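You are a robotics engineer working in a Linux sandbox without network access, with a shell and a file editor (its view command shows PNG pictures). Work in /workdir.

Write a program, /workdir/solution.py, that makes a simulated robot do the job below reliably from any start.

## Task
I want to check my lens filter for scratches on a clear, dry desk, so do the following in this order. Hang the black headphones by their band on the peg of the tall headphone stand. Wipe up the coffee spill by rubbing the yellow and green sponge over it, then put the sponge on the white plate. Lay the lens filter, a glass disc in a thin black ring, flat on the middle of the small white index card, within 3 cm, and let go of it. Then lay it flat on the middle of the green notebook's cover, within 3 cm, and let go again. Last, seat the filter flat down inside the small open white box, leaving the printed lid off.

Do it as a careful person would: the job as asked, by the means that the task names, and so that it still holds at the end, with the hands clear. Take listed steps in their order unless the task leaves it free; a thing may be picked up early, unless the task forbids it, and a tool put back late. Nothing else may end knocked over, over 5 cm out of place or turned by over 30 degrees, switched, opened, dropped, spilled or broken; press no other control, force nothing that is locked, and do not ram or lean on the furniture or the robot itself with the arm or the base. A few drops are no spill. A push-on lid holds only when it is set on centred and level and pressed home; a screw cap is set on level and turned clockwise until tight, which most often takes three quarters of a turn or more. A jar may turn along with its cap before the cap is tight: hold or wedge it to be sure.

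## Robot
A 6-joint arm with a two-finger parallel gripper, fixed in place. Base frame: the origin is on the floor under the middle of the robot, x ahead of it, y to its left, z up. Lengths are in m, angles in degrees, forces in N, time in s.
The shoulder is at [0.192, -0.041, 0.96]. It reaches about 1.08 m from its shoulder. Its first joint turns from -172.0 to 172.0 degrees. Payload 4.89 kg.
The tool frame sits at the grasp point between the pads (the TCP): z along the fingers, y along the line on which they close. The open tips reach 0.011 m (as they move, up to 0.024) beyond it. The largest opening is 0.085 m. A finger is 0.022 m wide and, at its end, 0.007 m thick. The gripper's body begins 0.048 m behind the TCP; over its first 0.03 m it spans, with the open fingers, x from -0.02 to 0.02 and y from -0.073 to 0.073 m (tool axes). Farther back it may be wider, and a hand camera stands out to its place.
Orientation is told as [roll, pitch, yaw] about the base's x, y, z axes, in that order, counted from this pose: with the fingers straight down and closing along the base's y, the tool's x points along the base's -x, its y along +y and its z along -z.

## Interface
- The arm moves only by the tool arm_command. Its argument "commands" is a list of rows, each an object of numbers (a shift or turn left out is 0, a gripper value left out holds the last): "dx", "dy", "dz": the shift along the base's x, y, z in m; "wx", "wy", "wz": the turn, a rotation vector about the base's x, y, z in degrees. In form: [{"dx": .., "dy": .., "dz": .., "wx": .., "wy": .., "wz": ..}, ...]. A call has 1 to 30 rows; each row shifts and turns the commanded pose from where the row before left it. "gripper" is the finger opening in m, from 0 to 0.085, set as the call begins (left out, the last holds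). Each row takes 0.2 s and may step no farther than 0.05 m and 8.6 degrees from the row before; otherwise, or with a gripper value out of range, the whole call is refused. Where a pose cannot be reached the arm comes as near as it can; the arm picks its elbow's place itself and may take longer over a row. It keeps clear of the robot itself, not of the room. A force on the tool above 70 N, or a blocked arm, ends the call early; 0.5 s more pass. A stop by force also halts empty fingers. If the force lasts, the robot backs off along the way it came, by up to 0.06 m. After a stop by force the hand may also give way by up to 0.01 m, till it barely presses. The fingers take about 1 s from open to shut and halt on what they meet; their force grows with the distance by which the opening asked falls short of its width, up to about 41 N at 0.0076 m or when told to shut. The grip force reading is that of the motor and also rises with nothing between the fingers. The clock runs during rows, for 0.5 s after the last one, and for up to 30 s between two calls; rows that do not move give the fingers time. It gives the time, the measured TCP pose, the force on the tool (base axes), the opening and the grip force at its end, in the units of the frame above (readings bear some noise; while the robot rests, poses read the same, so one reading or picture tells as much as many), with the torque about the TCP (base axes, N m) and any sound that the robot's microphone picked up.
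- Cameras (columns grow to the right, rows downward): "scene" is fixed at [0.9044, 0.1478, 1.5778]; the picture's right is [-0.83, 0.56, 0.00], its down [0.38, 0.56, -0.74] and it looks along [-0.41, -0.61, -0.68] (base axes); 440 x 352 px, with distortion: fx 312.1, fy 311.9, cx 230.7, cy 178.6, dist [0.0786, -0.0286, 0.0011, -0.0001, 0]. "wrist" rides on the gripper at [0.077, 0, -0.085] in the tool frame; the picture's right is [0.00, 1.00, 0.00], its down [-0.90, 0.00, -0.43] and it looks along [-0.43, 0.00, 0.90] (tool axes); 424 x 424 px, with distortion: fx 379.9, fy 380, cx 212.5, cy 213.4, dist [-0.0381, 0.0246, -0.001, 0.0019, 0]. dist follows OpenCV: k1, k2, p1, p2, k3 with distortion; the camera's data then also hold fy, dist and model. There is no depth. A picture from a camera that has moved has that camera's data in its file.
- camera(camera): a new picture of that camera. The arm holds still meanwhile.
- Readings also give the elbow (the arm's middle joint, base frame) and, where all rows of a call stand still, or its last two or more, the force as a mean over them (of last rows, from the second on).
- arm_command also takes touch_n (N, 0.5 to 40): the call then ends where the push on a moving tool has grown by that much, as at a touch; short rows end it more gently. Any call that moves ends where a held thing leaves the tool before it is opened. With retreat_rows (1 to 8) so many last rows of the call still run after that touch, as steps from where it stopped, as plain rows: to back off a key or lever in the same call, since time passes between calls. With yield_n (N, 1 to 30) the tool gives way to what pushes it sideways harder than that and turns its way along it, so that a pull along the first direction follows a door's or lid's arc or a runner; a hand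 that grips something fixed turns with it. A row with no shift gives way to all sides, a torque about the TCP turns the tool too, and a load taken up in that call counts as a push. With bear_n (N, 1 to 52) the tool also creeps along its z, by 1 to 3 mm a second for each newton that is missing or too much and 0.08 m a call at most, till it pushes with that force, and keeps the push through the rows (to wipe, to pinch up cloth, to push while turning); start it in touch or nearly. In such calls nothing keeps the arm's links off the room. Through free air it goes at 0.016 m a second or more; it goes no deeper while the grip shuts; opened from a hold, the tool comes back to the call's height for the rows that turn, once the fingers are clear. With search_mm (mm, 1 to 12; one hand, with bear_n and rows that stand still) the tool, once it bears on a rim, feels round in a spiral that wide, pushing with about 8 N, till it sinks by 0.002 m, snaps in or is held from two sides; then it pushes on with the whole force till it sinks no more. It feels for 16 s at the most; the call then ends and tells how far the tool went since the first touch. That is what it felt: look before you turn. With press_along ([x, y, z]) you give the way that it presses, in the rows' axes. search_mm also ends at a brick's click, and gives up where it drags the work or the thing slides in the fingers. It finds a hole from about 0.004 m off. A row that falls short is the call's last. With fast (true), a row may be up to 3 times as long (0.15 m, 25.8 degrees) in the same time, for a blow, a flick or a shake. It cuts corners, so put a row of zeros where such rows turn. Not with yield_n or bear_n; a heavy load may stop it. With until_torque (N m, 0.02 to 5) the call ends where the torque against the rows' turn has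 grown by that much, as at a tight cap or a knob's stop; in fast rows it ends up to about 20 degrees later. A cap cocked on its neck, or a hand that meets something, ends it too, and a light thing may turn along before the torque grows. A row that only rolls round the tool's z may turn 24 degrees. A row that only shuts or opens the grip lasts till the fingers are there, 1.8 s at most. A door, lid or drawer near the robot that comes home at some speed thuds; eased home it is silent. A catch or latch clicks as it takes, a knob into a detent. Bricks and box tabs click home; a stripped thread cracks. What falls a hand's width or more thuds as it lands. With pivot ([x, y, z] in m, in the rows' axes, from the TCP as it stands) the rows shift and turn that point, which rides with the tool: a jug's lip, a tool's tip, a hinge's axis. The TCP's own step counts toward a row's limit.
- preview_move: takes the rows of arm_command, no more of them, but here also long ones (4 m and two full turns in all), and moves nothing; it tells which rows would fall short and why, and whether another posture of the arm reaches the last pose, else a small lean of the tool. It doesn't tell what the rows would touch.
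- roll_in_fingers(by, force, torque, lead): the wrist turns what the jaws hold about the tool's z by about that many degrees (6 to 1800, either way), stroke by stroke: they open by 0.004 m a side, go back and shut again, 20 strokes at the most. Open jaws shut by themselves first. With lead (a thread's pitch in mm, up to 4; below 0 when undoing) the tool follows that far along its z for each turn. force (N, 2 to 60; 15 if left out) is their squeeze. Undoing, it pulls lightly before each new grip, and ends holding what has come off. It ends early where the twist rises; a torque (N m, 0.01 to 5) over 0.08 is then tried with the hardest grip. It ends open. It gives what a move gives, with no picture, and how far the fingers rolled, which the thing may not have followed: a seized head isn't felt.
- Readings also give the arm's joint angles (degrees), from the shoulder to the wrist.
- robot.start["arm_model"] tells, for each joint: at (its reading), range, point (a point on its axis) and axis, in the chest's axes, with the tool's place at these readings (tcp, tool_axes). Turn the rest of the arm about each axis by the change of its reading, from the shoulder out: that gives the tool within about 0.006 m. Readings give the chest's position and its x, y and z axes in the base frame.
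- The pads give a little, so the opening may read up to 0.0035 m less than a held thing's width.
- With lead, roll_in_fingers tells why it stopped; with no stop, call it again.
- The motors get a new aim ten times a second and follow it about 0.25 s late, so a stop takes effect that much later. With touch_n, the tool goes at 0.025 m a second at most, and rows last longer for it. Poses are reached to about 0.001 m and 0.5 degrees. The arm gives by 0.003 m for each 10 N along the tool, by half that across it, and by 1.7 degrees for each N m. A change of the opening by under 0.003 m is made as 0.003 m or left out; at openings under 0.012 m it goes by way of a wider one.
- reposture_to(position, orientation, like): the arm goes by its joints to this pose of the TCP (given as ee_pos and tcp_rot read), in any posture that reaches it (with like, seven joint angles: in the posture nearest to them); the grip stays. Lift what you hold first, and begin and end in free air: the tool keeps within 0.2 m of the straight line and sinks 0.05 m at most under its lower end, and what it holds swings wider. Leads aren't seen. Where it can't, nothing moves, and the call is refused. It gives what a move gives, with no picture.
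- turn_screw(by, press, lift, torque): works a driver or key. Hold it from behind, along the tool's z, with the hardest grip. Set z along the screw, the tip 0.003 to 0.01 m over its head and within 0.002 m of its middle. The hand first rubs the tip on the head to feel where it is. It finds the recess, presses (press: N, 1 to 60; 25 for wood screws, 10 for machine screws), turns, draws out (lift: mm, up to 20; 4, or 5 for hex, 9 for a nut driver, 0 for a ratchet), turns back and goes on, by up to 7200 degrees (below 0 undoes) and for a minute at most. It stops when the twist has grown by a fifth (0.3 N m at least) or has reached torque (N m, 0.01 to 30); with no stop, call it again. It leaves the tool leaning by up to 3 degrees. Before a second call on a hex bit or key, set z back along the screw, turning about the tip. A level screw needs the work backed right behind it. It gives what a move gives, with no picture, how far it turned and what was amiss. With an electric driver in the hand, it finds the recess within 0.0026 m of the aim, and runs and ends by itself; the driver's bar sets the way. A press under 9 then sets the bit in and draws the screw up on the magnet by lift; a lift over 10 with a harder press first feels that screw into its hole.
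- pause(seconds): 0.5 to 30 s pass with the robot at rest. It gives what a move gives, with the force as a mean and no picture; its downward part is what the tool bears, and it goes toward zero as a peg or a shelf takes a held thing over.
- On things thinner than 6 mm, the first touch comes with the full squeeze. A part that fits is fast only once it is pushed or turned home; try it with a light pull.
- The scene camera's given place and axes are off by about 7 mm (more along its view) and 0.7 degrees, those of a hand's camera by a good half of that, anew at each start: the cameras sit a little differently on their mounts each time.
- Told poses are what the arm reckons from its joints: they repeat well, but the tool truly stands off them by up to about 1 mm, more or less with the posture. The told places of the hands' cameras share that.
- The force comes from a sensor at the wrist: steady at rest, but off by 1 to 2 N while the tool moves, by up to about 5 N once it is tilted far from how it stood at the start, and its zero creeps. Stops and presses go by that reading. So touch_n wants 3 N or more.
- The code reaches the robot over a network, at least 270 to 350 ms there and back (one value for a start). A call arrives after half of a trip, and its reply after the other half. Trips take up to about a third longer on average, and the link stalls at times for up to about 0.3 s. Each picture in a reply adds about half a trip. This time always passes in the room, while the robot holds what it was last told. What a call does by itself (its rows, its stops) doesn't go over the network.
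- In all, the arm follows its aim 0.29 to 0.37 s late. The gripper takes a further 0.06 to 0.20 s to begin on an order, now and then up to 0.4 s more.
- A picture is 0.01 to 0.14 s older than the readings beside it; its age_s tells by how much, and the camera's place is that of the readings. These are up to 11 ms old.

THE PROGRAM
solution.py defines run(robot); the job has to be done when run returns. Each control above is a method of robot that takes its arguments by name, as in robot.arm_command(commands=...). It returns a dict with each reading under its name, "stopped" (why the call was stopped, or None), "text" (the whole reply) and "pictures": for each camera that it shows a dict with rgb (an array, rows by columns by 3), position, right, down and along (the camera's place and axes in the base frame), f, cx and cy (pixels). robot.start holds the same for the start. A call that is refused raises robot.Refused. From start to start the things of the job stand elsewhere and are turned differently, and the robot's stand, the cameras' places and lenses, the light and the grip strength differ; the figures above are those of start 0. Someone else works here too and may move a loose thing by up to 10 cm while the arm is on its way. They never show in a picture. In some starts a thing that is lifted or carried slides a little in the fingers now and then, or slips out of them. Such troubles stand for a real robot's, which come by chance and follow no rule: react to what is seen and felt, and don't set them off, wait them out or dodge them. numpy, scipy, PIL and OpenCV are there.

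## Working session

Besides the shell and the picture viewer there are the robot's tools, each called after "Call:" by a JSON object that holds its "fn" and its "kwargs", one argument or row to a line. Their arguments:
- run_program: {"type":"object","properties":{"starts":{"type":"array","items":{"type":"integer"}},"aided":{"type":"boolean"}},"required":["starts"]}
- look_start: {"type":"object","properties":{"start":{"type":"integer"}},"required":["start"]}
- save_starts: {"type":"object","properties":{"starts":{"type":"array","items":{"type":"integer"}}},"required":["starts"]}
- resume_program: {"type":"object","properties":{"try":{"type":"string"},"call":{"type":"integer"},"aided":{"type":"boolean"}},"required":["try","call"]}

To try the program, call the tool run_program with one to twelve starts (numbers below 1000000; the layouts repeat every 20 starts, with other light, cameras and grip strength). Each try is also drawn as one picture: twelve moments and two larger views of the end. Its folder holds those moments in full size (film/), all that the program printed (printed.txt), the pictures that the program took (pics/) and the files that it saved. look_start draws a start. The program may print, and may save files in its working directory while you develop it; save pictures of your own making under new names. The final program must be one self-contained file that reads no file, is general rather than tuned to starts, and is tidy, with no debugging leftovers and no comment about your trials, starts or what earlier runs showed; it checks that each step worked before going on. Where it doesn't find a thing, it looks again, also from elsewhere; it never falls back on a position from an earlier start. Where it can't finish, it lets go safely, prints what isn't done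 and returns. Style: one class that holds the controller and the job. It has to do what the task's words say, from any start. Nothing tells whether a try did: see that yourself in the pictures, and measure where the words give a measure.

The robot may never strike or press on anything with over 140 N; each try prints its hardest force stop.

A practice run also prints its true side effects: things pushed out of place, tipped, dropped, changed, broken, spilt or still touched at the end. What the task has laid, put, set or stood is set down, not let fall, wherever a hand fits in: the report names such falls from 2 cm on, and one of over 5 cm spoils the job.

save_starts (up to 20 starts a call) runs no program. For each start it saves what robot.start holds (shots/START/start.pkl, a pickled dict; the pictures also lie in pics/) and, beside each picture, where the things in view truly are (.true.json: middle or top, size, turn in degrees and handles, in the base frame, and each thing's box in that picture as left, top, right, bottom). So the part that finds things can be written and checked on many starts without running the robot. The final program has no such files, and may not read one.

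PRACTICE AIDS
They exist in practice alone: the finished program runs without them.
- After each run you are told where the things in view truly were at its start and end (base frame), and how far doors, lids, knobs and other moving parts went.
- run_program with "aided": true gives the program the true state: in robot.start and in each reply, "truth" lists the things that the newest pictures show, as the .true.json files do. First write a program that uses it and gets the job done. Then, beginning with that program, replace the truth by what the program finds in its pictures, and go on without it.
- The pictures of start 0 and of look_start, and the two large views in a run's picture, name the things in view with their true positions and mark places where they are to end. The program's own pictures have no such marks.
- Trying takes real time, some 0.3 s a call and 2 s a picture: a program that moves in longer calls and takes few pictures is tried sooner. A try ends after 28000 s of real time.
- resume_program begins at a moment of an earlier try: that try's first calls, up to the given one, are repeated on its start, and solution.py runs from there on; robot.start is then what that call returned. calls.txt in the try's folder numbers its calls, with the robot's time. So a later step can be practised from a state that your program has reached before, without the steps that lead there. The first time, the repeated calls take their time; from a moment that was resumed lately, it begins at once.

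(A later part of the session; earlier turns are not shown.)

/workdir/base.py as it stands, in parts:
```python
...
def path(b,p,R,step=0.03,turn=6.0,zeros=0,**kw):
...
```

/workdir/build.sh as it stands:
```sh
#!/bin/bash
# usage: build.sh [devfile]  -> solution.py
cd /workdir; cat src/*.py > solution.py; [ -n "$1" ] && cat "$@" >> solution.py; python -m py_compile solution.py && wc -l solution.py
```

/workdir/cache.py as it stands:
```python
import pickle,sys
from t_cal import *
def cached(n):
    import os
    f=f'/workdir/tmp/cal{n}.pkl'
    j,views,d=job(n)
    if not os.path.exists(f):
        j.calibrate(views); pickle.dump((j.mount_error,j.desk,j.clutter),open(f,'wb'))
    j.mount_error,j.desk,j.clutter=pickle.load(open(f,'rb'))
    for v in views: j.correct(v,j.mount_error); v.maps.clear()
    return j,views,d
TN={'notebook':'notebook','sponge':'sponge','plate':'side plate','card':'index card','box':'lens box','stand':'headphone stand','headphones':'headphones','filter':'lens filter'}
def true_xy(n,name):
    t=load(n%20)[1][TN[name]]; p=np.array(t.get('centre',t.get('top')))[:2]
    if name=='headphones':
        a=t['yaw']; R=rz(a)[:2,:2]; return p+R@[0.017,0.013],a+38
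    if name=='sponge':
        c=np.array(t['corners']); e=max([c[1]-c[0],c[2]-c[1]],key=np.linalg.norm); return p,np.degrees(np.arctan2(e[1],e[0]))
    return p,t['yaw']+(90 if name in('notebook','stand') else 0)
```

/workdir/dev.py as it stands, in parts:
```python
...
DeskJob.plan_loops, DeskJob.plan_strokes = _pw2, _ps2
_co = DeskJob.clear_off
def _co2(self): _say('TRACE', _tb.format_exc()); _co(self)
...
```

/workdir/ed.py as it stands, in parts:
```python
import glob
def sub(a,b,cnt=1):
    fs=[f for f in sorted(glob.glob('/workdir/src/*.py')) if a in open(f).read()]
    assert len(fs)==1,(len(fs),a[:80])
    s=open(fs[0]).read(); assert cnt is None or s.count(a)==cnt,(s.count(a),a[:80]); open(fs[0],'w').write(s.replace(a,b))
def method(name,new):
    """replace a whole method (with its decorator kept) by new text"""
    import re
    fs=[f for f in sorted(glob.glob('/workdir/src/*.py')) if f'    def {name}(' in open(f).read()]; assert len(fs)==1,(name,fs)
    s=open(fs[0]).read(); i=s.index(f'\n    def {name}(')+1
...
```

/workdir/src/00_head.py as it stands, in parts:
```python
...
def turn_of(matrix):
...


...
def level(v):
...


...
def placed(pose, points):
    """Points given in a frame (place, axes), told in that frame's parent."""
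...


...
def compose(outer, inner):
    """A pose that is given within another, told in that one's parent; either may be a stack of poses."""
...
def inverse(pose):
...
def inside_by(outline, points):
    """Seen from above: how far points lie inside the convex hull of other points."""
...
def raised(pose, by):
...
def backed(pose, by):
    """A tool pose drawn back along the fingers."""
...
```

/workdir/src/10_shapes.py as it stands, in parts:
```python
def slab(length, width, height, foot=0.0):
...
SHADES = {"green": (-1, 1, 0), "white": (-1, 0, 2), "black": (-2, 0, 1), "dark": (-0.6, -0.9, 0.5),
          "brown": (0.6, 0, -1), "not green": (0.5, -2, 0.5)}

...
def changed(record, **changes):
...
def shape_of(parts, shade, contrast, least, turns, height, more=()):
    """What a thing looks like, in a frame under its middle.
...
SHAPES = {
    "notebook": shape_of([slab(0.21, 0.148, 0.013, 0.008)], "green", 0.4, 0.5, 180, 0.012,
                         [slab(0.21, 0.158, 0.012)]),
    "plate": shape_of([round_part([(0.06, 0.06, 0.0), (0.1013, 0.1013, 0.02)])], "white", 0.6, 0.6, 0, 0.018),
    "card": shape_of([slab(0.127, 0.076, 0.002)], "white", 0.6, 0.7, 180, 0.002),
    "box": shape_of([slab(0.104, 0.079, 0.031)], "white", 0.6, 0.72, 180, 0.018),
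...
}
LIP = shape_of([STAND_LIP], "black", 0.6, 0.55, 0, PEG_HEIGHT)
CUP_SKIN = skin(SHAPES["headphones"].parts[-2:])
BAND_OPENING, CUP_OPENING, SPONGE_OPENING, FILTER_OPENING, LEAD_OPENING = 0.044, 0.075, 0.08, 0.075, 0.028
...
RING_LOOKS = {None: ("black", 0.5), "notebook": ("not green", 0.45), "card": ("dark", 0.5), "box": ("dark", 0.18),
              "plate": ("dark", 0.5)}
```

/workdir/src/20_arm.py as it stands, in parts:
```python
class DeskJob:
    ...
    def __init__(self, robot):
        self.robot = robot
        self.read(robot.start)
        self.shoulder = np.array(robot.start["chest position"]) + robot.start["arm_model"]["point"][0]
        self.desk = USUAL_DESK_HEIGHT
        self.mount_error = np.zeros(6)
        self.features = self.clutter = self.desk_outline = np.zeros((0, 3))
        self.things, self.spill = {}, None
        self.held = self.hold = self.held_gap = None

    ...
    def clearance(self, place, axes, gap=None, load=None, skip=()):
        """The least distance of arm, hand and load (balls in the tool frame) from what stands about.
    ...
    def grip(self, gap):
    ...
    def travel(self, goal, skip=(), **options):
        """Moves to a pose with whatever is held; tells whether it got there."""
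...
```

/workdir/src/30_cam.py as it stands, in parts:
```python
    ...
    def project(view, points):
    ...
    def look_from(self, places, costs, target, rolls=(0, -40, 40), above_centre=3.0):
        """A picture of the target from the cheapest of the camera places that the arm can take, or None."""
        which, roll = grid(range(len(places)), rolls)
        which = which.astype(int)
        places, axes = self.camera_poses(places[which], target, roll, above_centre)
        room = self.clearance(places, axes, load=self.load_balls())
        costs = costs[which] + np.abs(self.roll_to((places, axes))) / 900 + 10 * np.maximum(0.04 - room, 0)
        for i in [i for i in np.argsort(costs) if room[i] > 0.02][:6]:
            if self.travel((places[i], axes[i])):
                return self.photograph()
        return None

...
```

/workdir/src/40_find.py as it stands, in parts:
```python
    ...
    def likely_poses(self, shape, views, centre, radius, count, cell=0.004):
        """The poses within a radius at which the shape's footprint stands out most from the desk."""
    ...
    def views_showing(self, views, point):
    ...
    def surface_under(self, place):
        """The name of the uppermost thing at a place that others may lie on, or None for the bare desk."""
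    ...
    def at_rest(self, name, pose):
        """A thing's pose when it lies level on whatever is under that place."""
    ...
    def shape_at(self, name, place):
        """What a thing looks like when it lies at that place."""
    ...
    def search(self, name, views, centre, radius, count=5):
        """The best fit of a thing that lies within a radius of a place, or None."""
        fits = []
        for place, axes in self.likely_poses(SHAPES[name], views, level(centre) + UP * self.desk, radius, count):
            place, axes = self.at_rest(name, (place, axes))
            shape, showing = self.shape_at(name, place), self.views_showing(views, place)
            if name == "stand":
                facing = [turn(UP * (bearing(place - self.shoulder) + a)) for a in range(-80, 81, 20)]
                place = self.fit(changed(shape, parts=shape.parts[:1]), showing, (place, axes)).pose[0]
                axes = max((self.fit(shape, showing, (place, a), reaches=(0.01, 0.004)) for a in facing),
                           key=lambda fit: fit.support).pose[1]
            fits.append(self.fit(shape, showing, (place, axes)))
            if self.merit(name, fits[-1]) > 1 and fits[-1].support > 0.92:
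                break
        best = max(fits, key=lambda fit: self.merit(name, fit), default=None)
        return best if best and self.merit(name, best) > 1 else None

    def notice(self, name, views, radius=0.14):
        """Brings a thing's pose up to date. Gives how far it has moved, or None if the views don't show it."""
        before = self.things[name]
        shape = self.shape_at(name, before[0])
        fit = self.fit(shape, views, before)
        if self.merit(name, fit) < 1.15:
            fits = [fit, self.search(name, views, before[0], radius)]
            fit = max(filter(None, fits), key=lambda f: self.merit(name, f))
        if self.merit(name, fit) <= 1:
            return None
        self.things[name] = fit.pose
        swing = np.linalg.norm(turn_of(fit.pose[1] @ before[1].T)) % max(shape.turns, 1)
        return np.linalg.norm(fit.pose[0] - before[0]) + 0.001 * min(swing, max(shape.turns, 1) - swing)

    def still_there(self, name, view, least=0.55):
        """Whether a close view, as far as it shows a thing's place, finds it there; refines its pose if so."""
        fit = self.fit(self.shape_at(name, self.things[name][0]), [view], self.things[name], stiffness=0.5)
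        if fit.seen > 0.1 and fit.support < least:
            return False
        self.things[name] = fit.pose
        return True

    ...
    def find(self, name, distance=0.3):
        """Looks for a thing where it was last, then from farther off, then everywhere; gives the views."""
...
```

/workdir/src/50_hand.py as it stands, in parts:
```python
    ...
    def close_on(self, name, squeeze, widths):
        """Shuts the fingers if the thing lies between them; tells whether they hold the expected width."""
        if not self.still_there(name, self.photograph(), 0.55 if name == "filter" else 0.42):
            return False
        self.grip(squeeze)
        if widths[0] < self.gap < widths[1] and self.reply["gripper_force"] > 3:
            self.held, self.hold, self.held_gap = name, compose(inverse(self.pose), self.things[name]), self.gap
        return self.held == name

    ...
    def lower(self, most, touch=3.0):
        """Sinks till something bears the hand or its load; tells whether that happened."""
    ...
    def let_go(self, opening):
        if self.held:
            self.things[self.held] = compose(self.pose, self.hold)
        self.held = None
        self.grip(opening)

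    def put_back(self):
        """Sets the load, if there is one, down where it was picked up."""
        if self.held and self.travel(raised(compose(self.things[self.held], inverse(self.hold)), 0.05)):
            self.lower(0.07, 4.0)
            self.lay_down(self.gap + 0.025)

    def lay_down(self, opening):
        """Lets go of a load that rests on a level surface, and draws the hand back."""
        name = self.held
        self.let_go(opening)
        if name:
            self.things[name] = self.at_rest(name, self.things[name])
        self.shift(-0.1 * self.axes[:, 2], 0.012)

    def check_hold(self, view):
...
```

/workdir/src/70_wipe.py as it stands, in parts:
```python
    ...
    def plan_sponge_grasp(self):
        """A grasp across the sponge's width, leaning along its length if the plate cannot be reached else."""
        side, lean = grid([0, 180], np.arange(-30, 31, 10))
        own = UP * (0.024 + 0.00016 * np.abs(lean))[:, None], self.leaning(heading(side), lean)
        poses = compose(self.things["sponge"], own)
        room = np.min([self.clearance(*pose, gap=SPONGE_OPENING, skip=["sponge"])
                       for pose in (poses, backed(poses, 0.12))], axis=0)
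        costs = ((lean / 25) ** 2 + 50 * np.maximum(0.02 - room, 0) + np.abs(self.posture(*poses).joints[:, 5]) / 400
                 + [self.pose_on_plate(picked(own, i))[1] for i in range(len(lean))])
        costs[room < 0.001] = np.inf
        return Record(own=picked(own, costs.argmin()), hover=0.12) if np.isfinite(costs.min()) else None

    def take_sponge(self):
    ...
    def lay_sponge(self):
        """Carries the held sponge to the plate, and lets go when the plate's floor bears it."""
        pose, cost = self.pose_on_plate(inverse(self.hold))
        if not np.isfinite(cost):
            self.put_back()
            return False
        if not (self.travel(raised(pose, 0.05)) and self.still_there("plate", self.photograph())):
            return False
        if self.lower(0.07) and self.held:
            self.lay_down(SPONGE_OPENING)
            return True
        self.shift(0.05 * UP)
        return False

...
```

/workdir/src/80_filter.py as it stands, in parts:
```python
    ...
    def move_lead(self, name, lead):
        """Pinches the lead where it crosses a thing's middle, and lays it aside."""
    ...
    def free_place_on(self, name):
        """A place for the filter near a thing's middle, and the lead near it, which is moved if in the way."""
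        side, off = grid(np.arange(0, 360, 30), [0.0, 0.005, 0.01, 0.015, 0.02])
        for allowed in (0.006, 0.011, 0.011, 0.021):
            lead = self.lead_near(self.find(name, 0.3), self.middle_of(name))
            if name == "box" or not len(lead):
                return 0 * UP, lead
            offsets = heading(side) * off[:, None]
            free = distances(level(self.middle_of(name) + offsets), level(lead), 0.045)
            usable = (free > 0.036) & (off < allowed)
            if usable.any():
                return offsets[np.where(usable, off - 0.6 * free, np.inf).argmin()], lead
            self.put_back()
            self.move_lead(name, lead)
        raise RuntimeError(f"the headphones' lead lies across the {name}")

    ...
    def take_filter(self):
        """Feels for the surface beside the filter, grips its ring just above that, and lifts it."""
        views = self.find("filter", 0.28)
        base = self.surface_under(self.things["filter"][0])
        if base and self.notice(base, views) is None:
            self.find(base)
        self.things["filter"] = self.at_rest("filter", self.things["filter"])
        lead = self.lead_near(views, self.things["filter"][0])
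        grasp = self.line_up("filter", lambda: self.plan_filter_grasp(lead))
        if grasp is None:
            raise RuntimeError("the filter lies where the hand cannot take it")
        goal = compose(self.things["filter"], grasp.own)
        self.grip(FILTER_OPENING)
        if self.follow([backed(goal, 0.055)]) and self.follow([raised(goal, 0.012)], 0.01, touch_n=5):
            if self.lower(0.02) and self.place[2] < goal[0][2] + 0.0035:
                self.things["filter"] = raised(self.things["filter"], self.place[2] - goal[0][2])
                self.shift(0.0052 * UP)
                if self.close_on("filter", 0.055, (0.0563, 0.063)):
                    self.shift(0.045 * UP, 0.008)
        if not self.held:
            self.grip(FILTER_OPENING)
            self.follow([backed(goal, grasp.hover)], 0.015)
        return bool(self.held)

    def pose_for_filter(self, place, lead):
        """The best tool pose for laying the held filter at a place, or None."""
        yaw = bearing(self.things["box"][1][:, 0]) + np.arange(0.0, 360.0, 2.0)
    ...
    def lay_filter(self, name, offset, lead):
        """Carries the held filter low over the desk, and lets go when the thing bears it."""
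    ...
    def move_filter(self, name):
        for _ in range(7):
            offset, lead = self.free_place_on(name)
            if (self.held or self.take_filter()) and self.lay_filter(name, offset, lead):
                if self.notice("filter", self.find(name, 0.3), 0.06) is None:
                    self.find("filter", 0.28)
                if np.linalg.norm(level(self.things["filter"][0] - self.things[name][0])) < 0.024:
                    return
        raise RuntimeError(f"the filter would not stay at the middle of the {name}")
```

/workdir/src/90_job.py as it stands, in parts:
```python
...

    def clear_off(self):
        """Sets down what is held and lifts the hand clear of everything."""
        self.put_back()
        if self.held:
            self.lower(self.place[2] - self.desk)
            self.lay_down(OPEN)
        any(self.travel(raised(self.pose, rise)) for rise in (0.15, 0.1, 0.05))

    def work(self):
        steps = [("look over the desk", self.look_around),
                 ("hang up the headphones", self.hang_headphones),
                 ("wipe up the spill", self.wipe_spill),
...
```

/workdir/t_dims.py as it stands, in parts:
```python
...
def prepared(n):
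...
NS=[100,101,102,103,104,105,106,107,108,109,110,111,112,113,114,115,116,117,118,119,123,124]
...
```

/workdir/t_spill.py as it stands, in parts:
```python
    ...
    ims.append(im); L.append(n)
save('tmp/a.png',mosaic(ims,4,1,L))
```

```bash
cd /workdir; cat t_sp.py t_tf.py audit.py; ls runs | tail -5
```

```text
from t_dims import *
from t_show import job_at
S.SHADES['lime']=(-0.5,1,-0.5); S.SHADES['lime2']=(-0.7,1,-0.3)
runs=[d for d in sorted(glob.glob('runs/0[12][579]_start*'))]
cases=collections=None; cases={'hover':[], 'close':[], 'plate':[]}
for dr in runs:
    D=shots(dr)
    for i,d in enumerate(D):
        k='hover' if d['who'].startswith('line_up<take_sponge') else 'close' if d['who'].startswith('close_on<take<take_sponge') else 'plate' if 'find<put_sponge' in d['who'] and not d['held'] else None
        if k and i+1<len(D):
            j=job_at(dr,d); T={t['name']:t for t in d['truth']}.get('sponge')
            if T: cases[k].append((j,d['view'],D[i+1]['things']['sponge'],np.array(T['centre'])))
C=[(n,*prepared(n)) for n in NS]
def test(label,sh):
    out=[]
    for k,cs in cases.items():
        F=[(j.fit(sh,[v],p),c) for j,v,p,c in cs]; s=np.array([f.support for f,c in F]); e=[np.linalg.norm((f.pose[0]-c)[:2])*1000 for f,c in F]
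        out.append(f"{k} {s.mean():.2f} min {s.min():.2f} err {np.mean(e):.1f}/{max(e):.1f}")
    s=[]
    for n,j,V in C:
        p,yaw=true_xy(n,'sponge'); pose=(np.r_[p,j.desk],rz(yaw)); s.append(j.fit(sh,j.views_showing(V,pose[0]),pose).support)
    print(label,' | '.join(out),'| survey %.2f min %.2f'%(np.mean(s),min(s)),flush=True)
sh=S.SHAPES['sponge']; test('old',sh)
def body(l,w,h,r,c):
    xy=np.vstack([S.heading(np.array([0,45,90.]))*r*[sx,sy,0]+[sx*(l/2-r),sy*(w/2-r),0] for sx in(-1,1) for sy in(-1,1)])
    return np.vstack([xy*[1-2*c/l,1-2*c/w,1],xy+S.UP*c,xy+S.UP*(h-c),xy*[1-2*c/l,1-2*c/w,1]+S.UP*h])
for shade in('lime','lime2'):
    test(shade+' box',S.changed(sh,shade=shade,contrast=.22,parts=[slab(.089,.061,.032)]))
    for a in((.09,.062,.032,.006,.001),(.091,.063,.032,.006,.002)): test(f'{shade} {a}',S.changed(sh,shade=shade,contrast=.22,parts=[body(*a)]))
import sys
from t_dims import *
# true vs best false support for every thing over the whole desk
for n in map(int,sys.argv[1:]):
    j,V=prepared(n); out=[]
    for k in S.SHAPES:
        p,yaw=true_xy(n,k); fits=[]; old=S.DeskJob.merit
        cands=j.likely_poses(S.SHAPES[k],V,S.level(j.shoulder)+S.UP*j.desk,1.1,4 if k=='stand' else 20); T=[];F=[];rank=None
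        for i,(place,axes) in enumerate(cands):
            place,axes=j.at_rest(k,(place,axes)); sh=j.shape_at(k,place); show=j.views_showing(V,place)
            if k=='stand': axes=rz(S.bearing(place-j.shoulder))
            f=j.fit(sh,show,(place,axes)); s=f.support*min(f.seen/.5,1); e=np.linalg.norm(f.pose[0][:2]-p)
            if e<.012: T.append(s); rank=i if rank is None else rank
            else: F.append(s)
        out.append(f"{k[:4]} {max(T,default=0):.2f}/{max(F,default=0):.2f}#{rank}")
    print(n,' '.join(out),flush=True)
import sys,re,glob,collections; from tools import *
def audit(dr):
    n=int(dr.split('start')[-1]); L=open(dr+'/log.txt').read().split('\n'); out=[]
    cnt=collections.Counter(); 
    for l in L:
        t=l.split(' ')[0]
        if l.startswith('TRACE') or 'Error' in l: out.append(l[:150])
        if 'STOP' in l and not re.match(r'\S+ lower<',l): out.append(f"{t} {l.split(' ')[1][:40]} STOP"+l.split('STOP')[1][:70])
        if re.match(r'\S+ lower<',l) and 'force on the tool' not in l: out.append(f"{t} {l.split(' ')[1][:40]} no touch"+l.split('STOP')[-1][-70:])
        if re.search("sound|heard",l): out.append(t+' '+l[l.rindex('['):][:90])
        m=re.match(r'  notice (\w+) (\S+)',l)
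        if m and (m[2]=='None' or float(m[2])>0.008): out.append(f'notice {m[1]} {m[2]}')
        if 'coffee_left' in l and ' of ' in l: cnt['left '+l.split()[1]]+=1
        if '  plan_wiping' in l: cnt['wipe']+=1
        if 'grip<close_on' in l: cnt['grip '+('filter' if 'take_filter' in l else 'sponge' if 'sponge' in l else 'cup' if 'move_head' in l else 'band')]+=1
        if re.search('grip<move_lead.*0.0}',l): cnt['lead']+=1
        m=re.match(r'  fit (\w+) (\S+) (\S+)',l)
        if m and float(m[2])<dict(check_hold=.8,face_peg=.7,hang_on_peg=.45,still_there=.75,centre_hold=.8).get(m[1],0): out.append('weak'+l[5:])
    tr=[]; seen=set()
    for d in shots(dr):
        if not d['truth'] or d['held'] or 'find<move_filter' not in d['who']: continue
        T={t['name']:t for t in d['truth']}; f=T.get('lens filter')
        if not f: continue
        for nm,z in(('index card',.765),('notebook',.776),('lens box',.767)):
            if nm in T and nm not in seen:
                c=T[nm].get('centre',T[nm].get('top')); e=np.hypot(f['centre'][0]-c[0],f['centre'][1]-c[1])
                if e<.05: seen.add(nm); tr.append(f"{nm.split()[-1][:4]} {e*1000:.0f}mm dz{(f['centre'][2]-z)*1000:.0f}"+(f" tilt{f['tilt']}" if f.get('tilt') else ''))
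    print(n,dict(cnt),tr); 
    for o in out: print('     ',o)
for dr in sorted(glob.glob(f'/workdir/runs/{sys.argv[1]}_start*')): audit(dr)
029_start244
029_start249
029_start250
029_start279
029_start307
```

```bash
cd /workdir && cp -r src src_029 && cat > tmp/ed1.py <<'EOF'
import sys; sys.path.insert(0,'/workdir')
from ed import *
# --- the sponge's second look
sub('''"brown": (0.6, 0, -1), "not green": (0.5, -2, 0.5)}''','''"brown": (0.6, 0, -1), "not green": (0.5, -2, 0.5), "lime": (-0.5, 1, -0.5)}''')
sub('''LIP = shape_of(''','''WHOLE_SPONGE = shape_of([slab(0.089, 0.061, 0.032)], "lime", 0.22, 0.6, 180, 0.03)
LIP = shape_of(''')
method('shape_at','''
    def fit_thing(self, name, views, pose, **options):
        """Fits a thing by what it may look like where it lies; the sponge may have either side up."""
        shapes = [SHAPES[name], WHOLE_SPONGE] if name == "sponge" else [SHAPES[name]]
        if name == "filter":
            shade, contrast = RING_LOOKS[self.surface_under(pose[0])]
            shapes = [changed(SHAPES[name], shade=shade, contrast=contrast)]
        return max((self.fit(shape, views, pose, **options) for shape in shapes), key=lambda fit: fit.support)
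''')
sub('''            shape, showing = self.shape_at(name, place), self.views_showing(views, place)
''','''            shape, showing = SHAPES[name], self.views_showing(views, place)
''')
sub('''            fits.append(self.fit(shape, showing, (place, axes)))
''','''            fits.append(self.fit_thing(name, showing, (place, axes)))
''')
sub('''        shape = self.shape_at(name, before[0])
        fit = self.fit(shape, views, before)
''','''        fit = self.fit_thing(name, views, before)
''')
sub('''        swing = np.linalg.norm(turn_of(fit.pose[1] @ before[1].T)) % max(shape.turns, 1)
        return np.linalg.norm(fit.pose[0] - before[0]) + 0.001 * min(swing, max(shape.turns, 1) - swing)
''','''        period = max(SHAPES[name].turns, 1)
        swing = np.linalg.norm(turn_of(fit.pose[1] @ before[1].T)) % period
        return np.linalg.norm(fit.pose[0] - before[0]) + 0.001 * min(swing, period - swing)
''')
sub('''        fit = self.fit(self.shape_at(name, self.things[name][0]), [view], self.things[name], stiffness=0.5)
''','''        fit = self.fit_thing(name, [view], self.things[name], stiffness=0.5)
''')
# --- a load stays over the desk
sub('''        for i in [i for i in np.argsort(costs) if room[i] > 0.02][:6]:
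            if self.travel((places[i], axes[i])):''','''        if self.held:
            costs += 8 * np.maximum(0.1 - inside_by(self.desk_outline, places), 0)
        for i in [i for i in np.argsort(costs) if room[i] > 0.02][:6]:
            if self.travel((places[i], axes[i])):''')
sub('''            if not self.held:
                self.take_sponge()
                for name in ("plate", "notebook"):
                    self.find(name, 0.4)
            if not self.held:
                continue
''','''            if not self.held:
                for name in ("plate", "notebook"):
                    self.find(name, 0.4)
                self.take_sponge()
''')
sub('''        if self.lower(0.07) and self.held:
            self.lay_down(SPONGE_OPENING)''','''        if self.lower(0.07) and self.held and self.place[2] < pose[0][2] + 0.015:
            self.lay_down(SPONGE_OPENING)''')
sub('''        room = np.min([self.clearance(*pose, gap=SPONGE_OPENING, skip=["sponge"])
                       for pose in (poses, backed(poses, 0.12))], axis=0)''','''        skip = ["sponge", self.surface_under(self.things["sponge"][0])]
        room = np.min([self.clearance(*pose, gap=SPONGE_OPENING, skip=skip)
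                       for pose in (poses, backed(poses, 0.12))], axis=0)''')
# --- put_back opens as wide as before the grip
sub('''        self.held = self.hold = self.held_gap = None''','''        self.held = self.hold = self.held_gap = self.open_gap = None''')
sub('''        self.grip(squeeze)
        if widths''','''        self.open_gap = self.gap
        self.grip(squeeze)
        if widths''')
sub('''self.lay_down(self.gap + 0.025)''','''self.lay_down(self.open_gap)''')
sub('''            self.put_back()
            self.move_lead(name, lead)''','''            self.move_lead(name, lead)''')
sub('''        for _ in range(7):
            offset, lead = self.free_place_on(name)
            if (self.held or self.take_filter()) and self.lay_filter(name, offset, lead):''','''        for _ in range(7):
            offset, lead = self.free_place_on(name)
            if self.take_filter() and self.lay_filter(name, offset, lead):''')
EOF
python tmp/ed1.py && grep -n "shape_at" *.py src/*.py | head; sed -n '/def move_filter/,$p' src/80_filter.py; grep -h "lower<lay_sponge" runs/029*/log.txt | cut -c1-150
```

```text
solution.py:832:    def shape_at(self, name, place):
solution.py:849:            shape, showing = self.shape_at(name, place), self.views_showing(views, place)
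solution.py:864:        shape = self.shape_at(name, before[0])
solution.py:877:        fit = self.fit(self.shape_at(name, self.things[name][0]), [view], self.things[name], stiffness=0.5)
t_fp.py:11:        f=j.fit(j.shape_at('filter',pose[0]),sh,pose)
t_fp.py:20:            f=j.fit(j.shape_at('filter',pose[0]),[v],pose)
t_tf.py:10:            place,axes=j.at_rest(k,(place,axes)); sh=j.shape_at(k,place); show=j.views_showing(V,place)
    def move_filter(self, name):
        for _ in range(7):
            offset, lead = self.free_place_on(name)
            if self.take_filter() and self.lay_filter(name, offset, lead):
                if self.notice("filter", self.find(name, 0.3), 0.06) is None:
                    self.find("filter", 0.28)
                if np.linalg.norm(level(self.things["filter"][0] - self.things[name][0])) < 0.024:
                    return
        raise RuntimeError(f"the filter would not stay at the middle of the {name}")
226.8 lower<lay_sponge<put_sponge_on_plate 18 {'touch_n': 3.0} p [ 0.8499 -0.3164  0.7929] F [-0.7, 0.2, 1.0] gap 0.0425 7.6 q [-30  60  49 109  89  2
293.1 lower<lay_sponge<put_sponge_on_plate 18 {'touch_n': 3.0} p [ 0.8175 -0.4642  0.7932] F [0.4, -0.1, 0.1] gap 0.0417 8.4 q [-40  68  34 102  89   
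268.6 lower<lay_sponge<put_sponge_on_plate 18 {'touch_n': 3.0} p [ 0.771  -0.3195  0.7953] F [-0.5, 0.1, 0.7] gap 0.0412 7.5 q [-34  47  79 137  89  -
217.1 lower<lay_sponge<put_sponge_on_plate 18 {'touch_n': 3.0} p [ 0.672  -0.3167  0.7934] F [0.8, -0.2, -0.3] gap 0.0424 8.0 q [-38  40  89 130  90  
274.3 lower<lay_sponge<put_sponge_on_plate 18 {'touch_n': 3.0} p [ 0.7375 -0.338   0.7994] F [1.2, -0.8, 1.2] gap 0.0415 7.6 q [-35  44  82 136  94  2
279.8 lower<lay_sponge<put_sponge_on_plate 18 {'touch_n': 3.0} p [ 0.843  -0.4585  0.7978] F [-0.3, 0.6, -0.4] gap 0.0421 7.9 q [-38  65  43 117  91  
297.9 lower<lay_sponge<put_sponge_on_plate 18 {'touch_n': 3.0} p [ 0.7838 -0.5328  0.7976] F [0.5, -1.0, 1.5] gap 0.042 7.5 q [-43  64  43 116  95  30
274.5 lower<lay_sponge<put_sponge_on_plate 18 {'touch_n': 3.0} p [ 0.7717 -0.3201  0.7985] F [0.1, 0.2, 0.3] gap 0.042 7.2 q [-34  47  79 135  89  -3]
237.5 lower<lay_sponge<put_sponge_on_plate 18 {'touch_n': 3.0} p [ 0.7695 -0.3405  0.7925] F [0.1, 0.1, 0.8] gap 0.042 8.1 q [-35  51  67 119  89  -5]
247.8 lower<lay_sponge<put_sponge_on_plate 18 {'touch_n': 3.0} p [ 0.7194 -0.21    0.7964] F [-0.3, -1.2, 0.6] gap 0.0415 7.6 q [-28  40  88 128  90  
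274.1 lower<lay_sponge<put_sponge_on_plate 18 {'touch_n': 3.0} p [ 0.8133 -0.4616  0.7959] F [-0.2, 0.2, 0.4] gap 0.042 8.0 q [-40  66  36 103  90   5
246.8 lower<lay_sponge<put_sponge_on_plate 18 {'touch_n': 3.0} p [ 0.7829 -0.3842  0.7986] F [0.1, -0.4, 1.2] gap 0.0412 8.2 q [-36  52  68 130  93  2
```

```bash
cd /workdir && for k in hang_on_peg face_peg check_hold centre_hold; do echo $k; grep -h "fit $k" runs/0[12][5-9]*/log.txt runs/02[0-4]*/log.txt 2>/dev/null| awk '{print $3}' | sort -n | tr '\n' ' ' | cut -c1-400; echo; done; for t in filter sponge headphones plate card notebook box; do echo still_there $t; grep -h "fit still_there.* $t " runs/0[12][5-9]*/log.txt | awk '{print $3}' | sort -n | tr '\n' ' ' | cut -c1-200; echo; done
```

```text
hang_on_peg
0.65 0.67 0.67 0.7 0.7 0.71 0.74 0.75 0.75 0.76 0.78 0.78 0.78 0.78 0.79 0.79 0.79 0.8 0.81 0.81 0.81 0.81 0.81 0.82 0.83 0.83 0.83 0.83 0.84 0.84 0.84 0.84 0.9 

face_peg
0.85 0.9 0.91 0.91 0.92 0.92 0.92 0.92 0.93 0.93 0.93 0.93 0.94 0.94 0.94 0.95 0.95 0.95 0.96 0.96 0.96 0.96 0.96 0.97 0.97 0.98 0.98 0.98 0.98 0.98 0.99 0.99 0.99 

check_hold
0.78 0.84 0.85 0.86 0.88 0.88 0.88 0.88 0.89 0.89 0.89 0.89 0.89 0.9 0.9 0.9 0.9 0.91 0.91 0.91 0.91 0.91 0.91 0.91 0.92 0.92 0.92 0.92 0.92 0.92 0.92 0.92 0.92 0.93 0.93 0.93 0.93 0.93 0.93 0.93 0.93 0.94 0.94 0.94 0.94 0.94 0.95 0.95 0.95 0.95 0.95 0.96 0.96 0.96 0.96 0.96 0.96 0.97 0.97 0.97 0.97 0.97 0.98 0.98 0.98 0.99 

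centre_hold
0.9 0.93 0.95 0.95 0.96 0.96 0.96 0.97 0.97 0.97 0.97 0.98 0.98 0.98 0.98 0.98 0.98 0.98 0.98 0.98 0.98 0.98 0.98 0.98 0.98 0.99 0.99 0.99 0.99 0.99 0.99 0.99 0.99 0.99 0.99 0.99 0.99 0.99 0.99 0.99 0.99 0.99 0.99 0.99 0.99 0.99 0.99 1.0 1.0 1.0 1.0 1.0 1.0 1.0 1.0 1.0 1.0 1.0 1.0 1.0 1.0 1.0 1.0 1.0 1.0 1.0 1.0 1.0 1.0 1.0 1.0 1.0 1.0 1.0 1.0 1.0 1.0 1.0 1.0 1.0 1.0 1.0 1.0 1.0 1.0 1.0 1.0 1.0 1.

still_there filter
0.86 0.86 0.88 0.91 0.92 0.93 0.93 0.95 0.96 0.97 0.97 0.97 0.97 0.97 0.97 0.98 0.98 0.98 0.98 0.98 0.98 0.98 0.98 0.98 0.98 0.99 0.99 0.99 0.99 0.99 0.99 0.99 0.99 0.99 0.99 0.99 0.99 0.99 0.99 0.99 

still_there sponge
0.62 0.63 0.76 0.79 0.79 0.82 0.83 0.83 0.86 0.87 0.88 0.88 0.88 0.88 0.89 0.89 0.9 0.9 0.9 0.9 0.91 0.91 0.93 

still_there headphones
0.7 0.76 0.76 0.76 0.77 0.77 0.77 0.78 0.78 0.78 0.79 0.79 0.8 0.81 0.81 0.81 0.82 0.83 0.83 0.83 0.83 0.84 0.84 0.85 0.86 0.86 0.86 0.87 0.87 0.88 0.88 

still_there plate
0.0 0.0 0.0 0.0 0.0 0.0 0.0 0.0 0.0 0.0 0.0 0.0 0.91 1.0 1.0 1.0 1.0 1.0 1.0 1.0 1.0 1.0 1.0 

still_there card
0.98 0.98 0.98 0.98 0.98 0.98 0.99 0.99 0.99 0.99 0.99 0.99 1.0 1.0 1.0 1.0 1.0 1.0 1.0 1.0 1.0 1.0 

still_there notebook
0.79 0.82 0.83 0.87 0.87 0.87 0.87 0.87 0.88 0.89 0.89 0.89 0.89 0.89 0.92 0.92 0.92 0.92 0.92 0.93 0.94 0.96 

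still_there box
1.0 1.0 1.0 1.0 1.0 1.0 1.0 1.0 1.0 1.0 1.0 1.0 1.0 1.0 1.0 1.0 1.0 1.0 1.0 1.0 1.0 1.0 
```

```bash
cd /workdir && cat > tmp/ed2.py <<'EOF'
import sys; sys.path.insert(0,'/workdir')
from ed import *
method('put_back','''
    def put_back(self):
        """Sets the load, if there is one, down where it was picked up."""
        for _ in range(2):
            if self.held and self.travel(raised(compose(self.things[self.held], inverse(self.hold)), 0.05)):
                self.set_down(0.07)
        if self.held:
            raise RuntimeError(f"the {self.held} cannot be put back")

    def set_down(self, most):
        """Lowers the load onto whatever lies under it, and lets go."""
        self.lower(most, 4.0)
        self.lay_down(self.open_gap)
''')
method('move_filter','''
    def filter_lies_on(self, name):
        """Whether a look shows the filter at the middle of a thing."""
        if self.notice("filter", self.find(name, 0.3), 0.06) is None:
            self.find("filter", 0.28)
        return np.linalg.norm(level(self.things["filter"][0] - self.things[name][0])) < 0.024

    def move_filter(self, name):
        for _ in range(7):
            offset, lead = self.free_place_on(name)
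            if self.take_filter() and self.lay_filter(name, offset, lead) and self.filter_lies_on(name):
                return
            self.put_back()
        raise RuntimeError(f"the filter would not stay at the middle of the {name}")
''')
method('clear_off','''
    def clear_off(self):
        """Sets down what is held and lifts the hand clear of everything."""
        try:
            self.put_back()
        except RuntimeError:
            self.set_down(self.place[2] - self.desk)
        for rise in (0.15, 0.1, 0.05):
            if self.travel(raised(self.pose, rise)):
                return
''')
EOF
python tmp/ed2.py && ./build.sh && sed -i "s/sh=j.shape_at(k,place); //; s/f=j.fit(sh,show,(place,axes))/f=j.fit_thing(k,show,(place,axes))/" t_tf.py && cat t_dims.py | head -20
```

```text
1584 solution.py
import sys,glob,os,pickle
from cache import *
from fake import Fake
from solution import round_part,slab
def prepared(n):
    f=f'tmp/prep{n}.pkl'
    j=S.DeskJob(Fake(n))
    if not os.path.exists(f):
        D=shots(n); K=[d for d in D if 'take_stock' in d['who'] or 'survey' in d['who']][:9]
        V=[j.correct(d['view'],np.zeros(6)) for d in K]
        for v in V: v.maps={}
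        j.calibrate(V); pickle.dump((V,j.mount_error,j.desk),open(f,'wb'))
    V,j.mount_error,j.desk=pickle.load(open(f,'rb')); return j,V
NS=[100,101,102,103,104,105,106,107,108,109,110,111,112,113,114,115,116,117,118,119,123,124]
if __name__=='__main__':
    C=[(n,*prepared(n)) for n in NS]
    def test(name,label,parts):
        s=[]
        for n,j,V in C:
            p,yaw=true_xy(n,name); pose=(np.r_[p,j.desk],rz(yaw)); s.append(j.fit(S.changed(S.SHAPES[name],parts=parts),j.views_showing(V,pose[0]),pose).support)
```

```bash
cd /workdir && cat > t_tf2.py <<'EOF'
import sys
from t_dims import *
for n in NS:
    j,V=prepared(n); k='sponge'
    p,yaw=true_xy(n,k)
    cands=j.likely_poses(S.SHAPES[k],V,S.level(j.shoulder)+S.UP*j.desk,1.1,50); T=[];F=[];rank=None
    for i,(place,axes) in enumerate(cands):
        place,axes=j.at_rest(k,(place,axes)); show=j.views_showing(V,place)
        s=[]
        for sh in (S.SHAPES[k],S.WHOLE_SPONGE):
            f=j.fit(sh,show,(place,axes)); s.append(f.support*min(f.seen/.5,1))
        e=np.linalg.norm(f.pose[0][:2]-p)
        (T if e<.012 else F).append(s)
    print(n,len(cands),np.round(np.max(T,axis=0),2),np.round(np.max(F,axis=0),2),flush=True)
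EOF
time python t_tf2.py
```

```text
100 50 [0.9  0.57] [0.43 0.45]
101 50 [0.85 0.66] [0.43 0.5 ]
102 50 [0.94 0.72] [0.72 0.5 ]
103 50 [0.97 0.63] [0.45 0.48]
104 50 [0.83 0.55] [0.65 0.41]
105 50 [0.82 0.59] [0.41 0.45]
106 50 [0.91 0.57] [0.56 0.45]
107 50 [0.94 0.67] [0.68 0.48]
108 50 [0.86 0.66] [0.53 0.48]
109 50 [0.83 0.62] [0.52 0.34]
110 50 [0.91 0.7 ] [0.62 0.55]
111 50 [0.97 0.61] [0.53 0.4 ]
112 50 [0.96 0.53] [0.43 0.46]
113 50 [0.88 0.65] [0.49 0.46]
114 50 [0.88 0.53] [0.61 0.46]
115 50 [0.81 0.65] [0.43 0.42]
116 50 [0.83 0.55] [0.71 0.42]
117 50 [0.92 0.58] [0.45 0.49]
118 50 [0.88 0.5 ] [0.41 0.5 ]
119 50 [0.83 0.58] [0.47 0.43]
123 50 [0.96 0.57] [0.52 0.5 ]
124 50 [0.91 0.65] [0.52 0.46]
real	0m49.469s
user	0m49.223s
sys	0m0.474s
```

```bash
cd /workdir && cat > t_tf3.py <<'EOF'
import sys,json
from t_dims import *
for n in NS:
  j,V=prepared(n); out=[]
  TT={k:true_xy(n,k)[0] for k in S.SHAPES}
  for k in S.SHAPES:
    if k=='stand': continue
    p,yaw=true_xy(n,k)
    cands=j.likely_poses(S.SHAPES[k],V,S.level(j.shoulder)+S.UP*j.desk,1.1,50); T=[];F=[]
    for i,(place,axes) in enumerate(cands):
        place,axes=j.at_rest(k,(place,axes)); show=j.views_showing(V,place)
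        f=j.fit_thing(k,show,(place,axes)); s=f.support*min(f.seen/.5,1)
        e=np.linalg.norm(f.pose[0][:2]-p)
        (T if e<.012 else F).append((s,f.pose[0][:2]))
    t=max([a for a,b in T],default=0); fs,fp=max(F,key=lambda a:a[0])
    near=min(TT,key=lambda q:np.linalg.norm(TT[q]-fp))
    out.append(f"{k[:4]} {t:.2f}/{fs:.2f}"+(f"[{near[:4]} {np.linalg.norm(TT[near]-fp):.2f}]" if t-fs<.25 else ''))
  print(n,' '.join(out),flush=True)
EOF
time python t_tf3.py
```

```text
100 note 0.81/0.40 plat 0.98/0.22 card 0.99/0.57 box 0.98/0.53 spon 0.90/0.45 head 0.67/0.32 filt 0.98/0.55
101 note 0.77/0.40 plat 1.00/0.27 card 0.77/0.62[head 0.37] box 0.82/0.60[head 0.22] spon 0.85/0.50 head 0.65/0.29 filt 0.87/0.53
102 note 0.80/0.38 plat 1.00/0.40 card 1.00/0.62 box 1.00/0.59 spon 0.94/0.72[head 0.36] head 0.64/0.36 filt 1.00/0.58
103 note 0.80/0.45 plat 1.00/0.27 card 1.00/0.82[spon 0.40] box 1.00/0.62 spon 0.97/0.48 head 0.64/0.30 filt 1.00/0.50
104 note 0.71/0.41 plat 1.00/0.23 card 0.97/0.54 box 1.00/0.51 spon 0.83/0.65[head 0.37] head 0.56/0.27 filt 0.86/0.58
105 note 0.78/0.37 plat 0.99/0.24 card 1.00/0.62 box 1.00/0.67 spon 0.82/0.45 head 0.65/0.33 filt 1.00/0.46
106 note 0.82/0.42 plat 1.00/0.30 card 1.00/0.56 box 1.00/0.79[card 0.01] spon 0.91/0.56 head 0.60/0.30 filt 0.98/0.50
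107 note 0.78/0.39 plat 1.00/0.30 card 1.00/0.66 box 1.00/0.68 spon 0.94/0.68 head 0.63/0.29 filt 1.00/0.65
108 note 0.82/0.40 plat 1.00/0.33 card 1.00/0.77[head 0.40] box 1.00/0.68 spon 0.86/0.53 head 0.61/0.31 filt 1.00/0.54
109 note 0.78/0.37 plat 1.00/0.25 card 1.00/0.54 box 1.00/0.48 spon 0.83/0.52 head 0.58/0.20 filt 0.96/0.45
110 note 0.78/0.41 plat 1.00/0.19 card 1.00/0.65 box 1.00/0.52 spon 0.91/0.62 head 0.62/0.29 filt 0.97/0.67
111 note 0.81/0.44 plat 1.00/0.27 card 1.00/0.60 box 1.00/0.59 spon 0.97/0.53 head 0.65/0.24 filt 1.00/0.60
112 note 0.82/0.38 plat 1.00/0.27 card 1.00/0.57 box 1.00/0.57 spon 0.96/0.46 head 0.69/0.31 filt 0.96/0.55
113 note 0.83/0.42 plat 1.00/0.25 card 1.00/0.56 box 1.00/0.61 spon 0.88/0.49 head 0.60/0.27 filt 0.98/0.46
114 note 0.75/0.36 plat 1.00/0.36 card 1.00/0.56 box 1.00/0.55 spon 0.88/0.61 head 0.63/0.29 filt 0.98/0.51
115 note 0.78/0.43 plat 1.00/0.24 card 1.00/0.61 box 1.00/0.52 spon 0.81/0.43 head 0.63/0.26 filt 0.98/0.54
116 note 0.71/0.40 plat 1.00/0.27 card 1.00/0.55 box 1.00/0.55 spon 0.83/0.71[head 0.25] head 0.61/0.33 filt 0.86/0.57
117 note 0.82/0.37 plat 1.00/0.28 card 1.00/0.59 box 1.00/0.60 spon 0.92/0.49 head 0.60/0.33 filt 0.99/0.44
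118 note 0.77/0.38 plat 1.00/0.27 card 0.93/0.66 box 0.95/0.61 spon 0.88/0.50 head 0.67/0.32 filt 0.97/0.50
119 note 0.88/0.43 plat 1.00/0.39 card 1.00/0.67 box 0.99/0.65 spon 0.83/0.47 head 0.64/0.28 filt 0.92/0.49
123 note 0.79/0.40 plat 1.00/0.29 card 1.00/0.62 box 1.00/0.58 spon 0.96/0.52 head 0.63/0.34 filt 1.00/0.45
124 note 0.81/0.43 plat 1.00/0.23 card 1.00/0.58 box 1.00/0.57 spon 0.91/0.52 head 0.62/0.25 filt 0.88/0.58
real	5m31.007s
user	5m23.672s
sys	0m4.717s
```

```bash
cd /workdir && cat > t_tf4.py <<'EOF'
import sys,json
from t_dims import *
import cv2
tiles=[]
for n,k in ((102,'sponge'),(116,'sponge'),(104,'sponge'),(107,'sponge'),(103,'card'),(108,'card'),(101,'card'),(101,'box')):
    j,V=prepared(n)
    p,yaw=true_xy(n,k)
    cands=j.likely_poses(S.SHAPES[k],V,S.level(j.shoulder)+S.UP*j.desk,1.1,50); F=[]
    for i,(place,axes) in enumerate(cands):
        place,axes=j.at_rest(k,(place,axes)); show=j.views_showing(V,place)
        f=j.fit_thing(k,show,(place,axes)); s=f.support*min(f.seen/.5,1)
        if np.linalg.norm(f.pose[0][:2]-p)>.012: F.append((s,f,show,i))
    s,f,show,i=max(F,key=lambda a:a[0]); v=show[0]; im=v.rgb.copy()
    for part in S.SHAPES[k].parts: cv2.polylines(im,[cv2.convexHull(np.int32(j.project(v,S.placed(f.pose,part))))],True,(255,0,0),1)
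    cv2.putText(im,f'{n} {k} {s:.2f} views {len(show)} #{i}',(5,15),0,.5,(255,255,0),1); tiles.append(im); print(n,k,s,f.seen,len(show),f.pose[0],np.linalg.norm((f.pose[0]-j.shoulder)[:2]))
cv2.imwrite('tmp/a.png',np.vstack([np.hstack(tiles[:4]),np.hstack(tiles[4:])])[...,::-1])
EOF
python t_tf4.py
```

```text
102 sponge 0.7208779 1.0 1 [ 0.43239307 -1.04074922  0.76111762] 1.1054945435942225
116 sponge 0.70584774 0.6382978723404256 1 [-0.05448681 -0.88183944  0.76020427] 0.8894384761879393
104 sponge 0.6486212 1.0 1 [ 0.46558371 -1.02388536  0.75971629] 1.1012530487842667
107 sponge 0.6822305 1.0 1 [ 0.53975405 -0.99049195  0.7622855 ] 1.1006526990859387
103 card 0.81938815 0.5932203389830508 1 [ 1.11146178 -0.18139001  0.75992593] 1.0669930737723676
108 card 0.76642174 0.6 1 [-0.13849043 -0.90648857  0.75884333] 0.9279655086896512
101 card 0.6189487 1.0 2 [-0.04666438 -1.00323726  0.75948472] 1.0088810476129493
101 box 0.6049465 1.0 3 [ 0.09717191 -0.73380188  0.75948472] 0.7347478410658012
```

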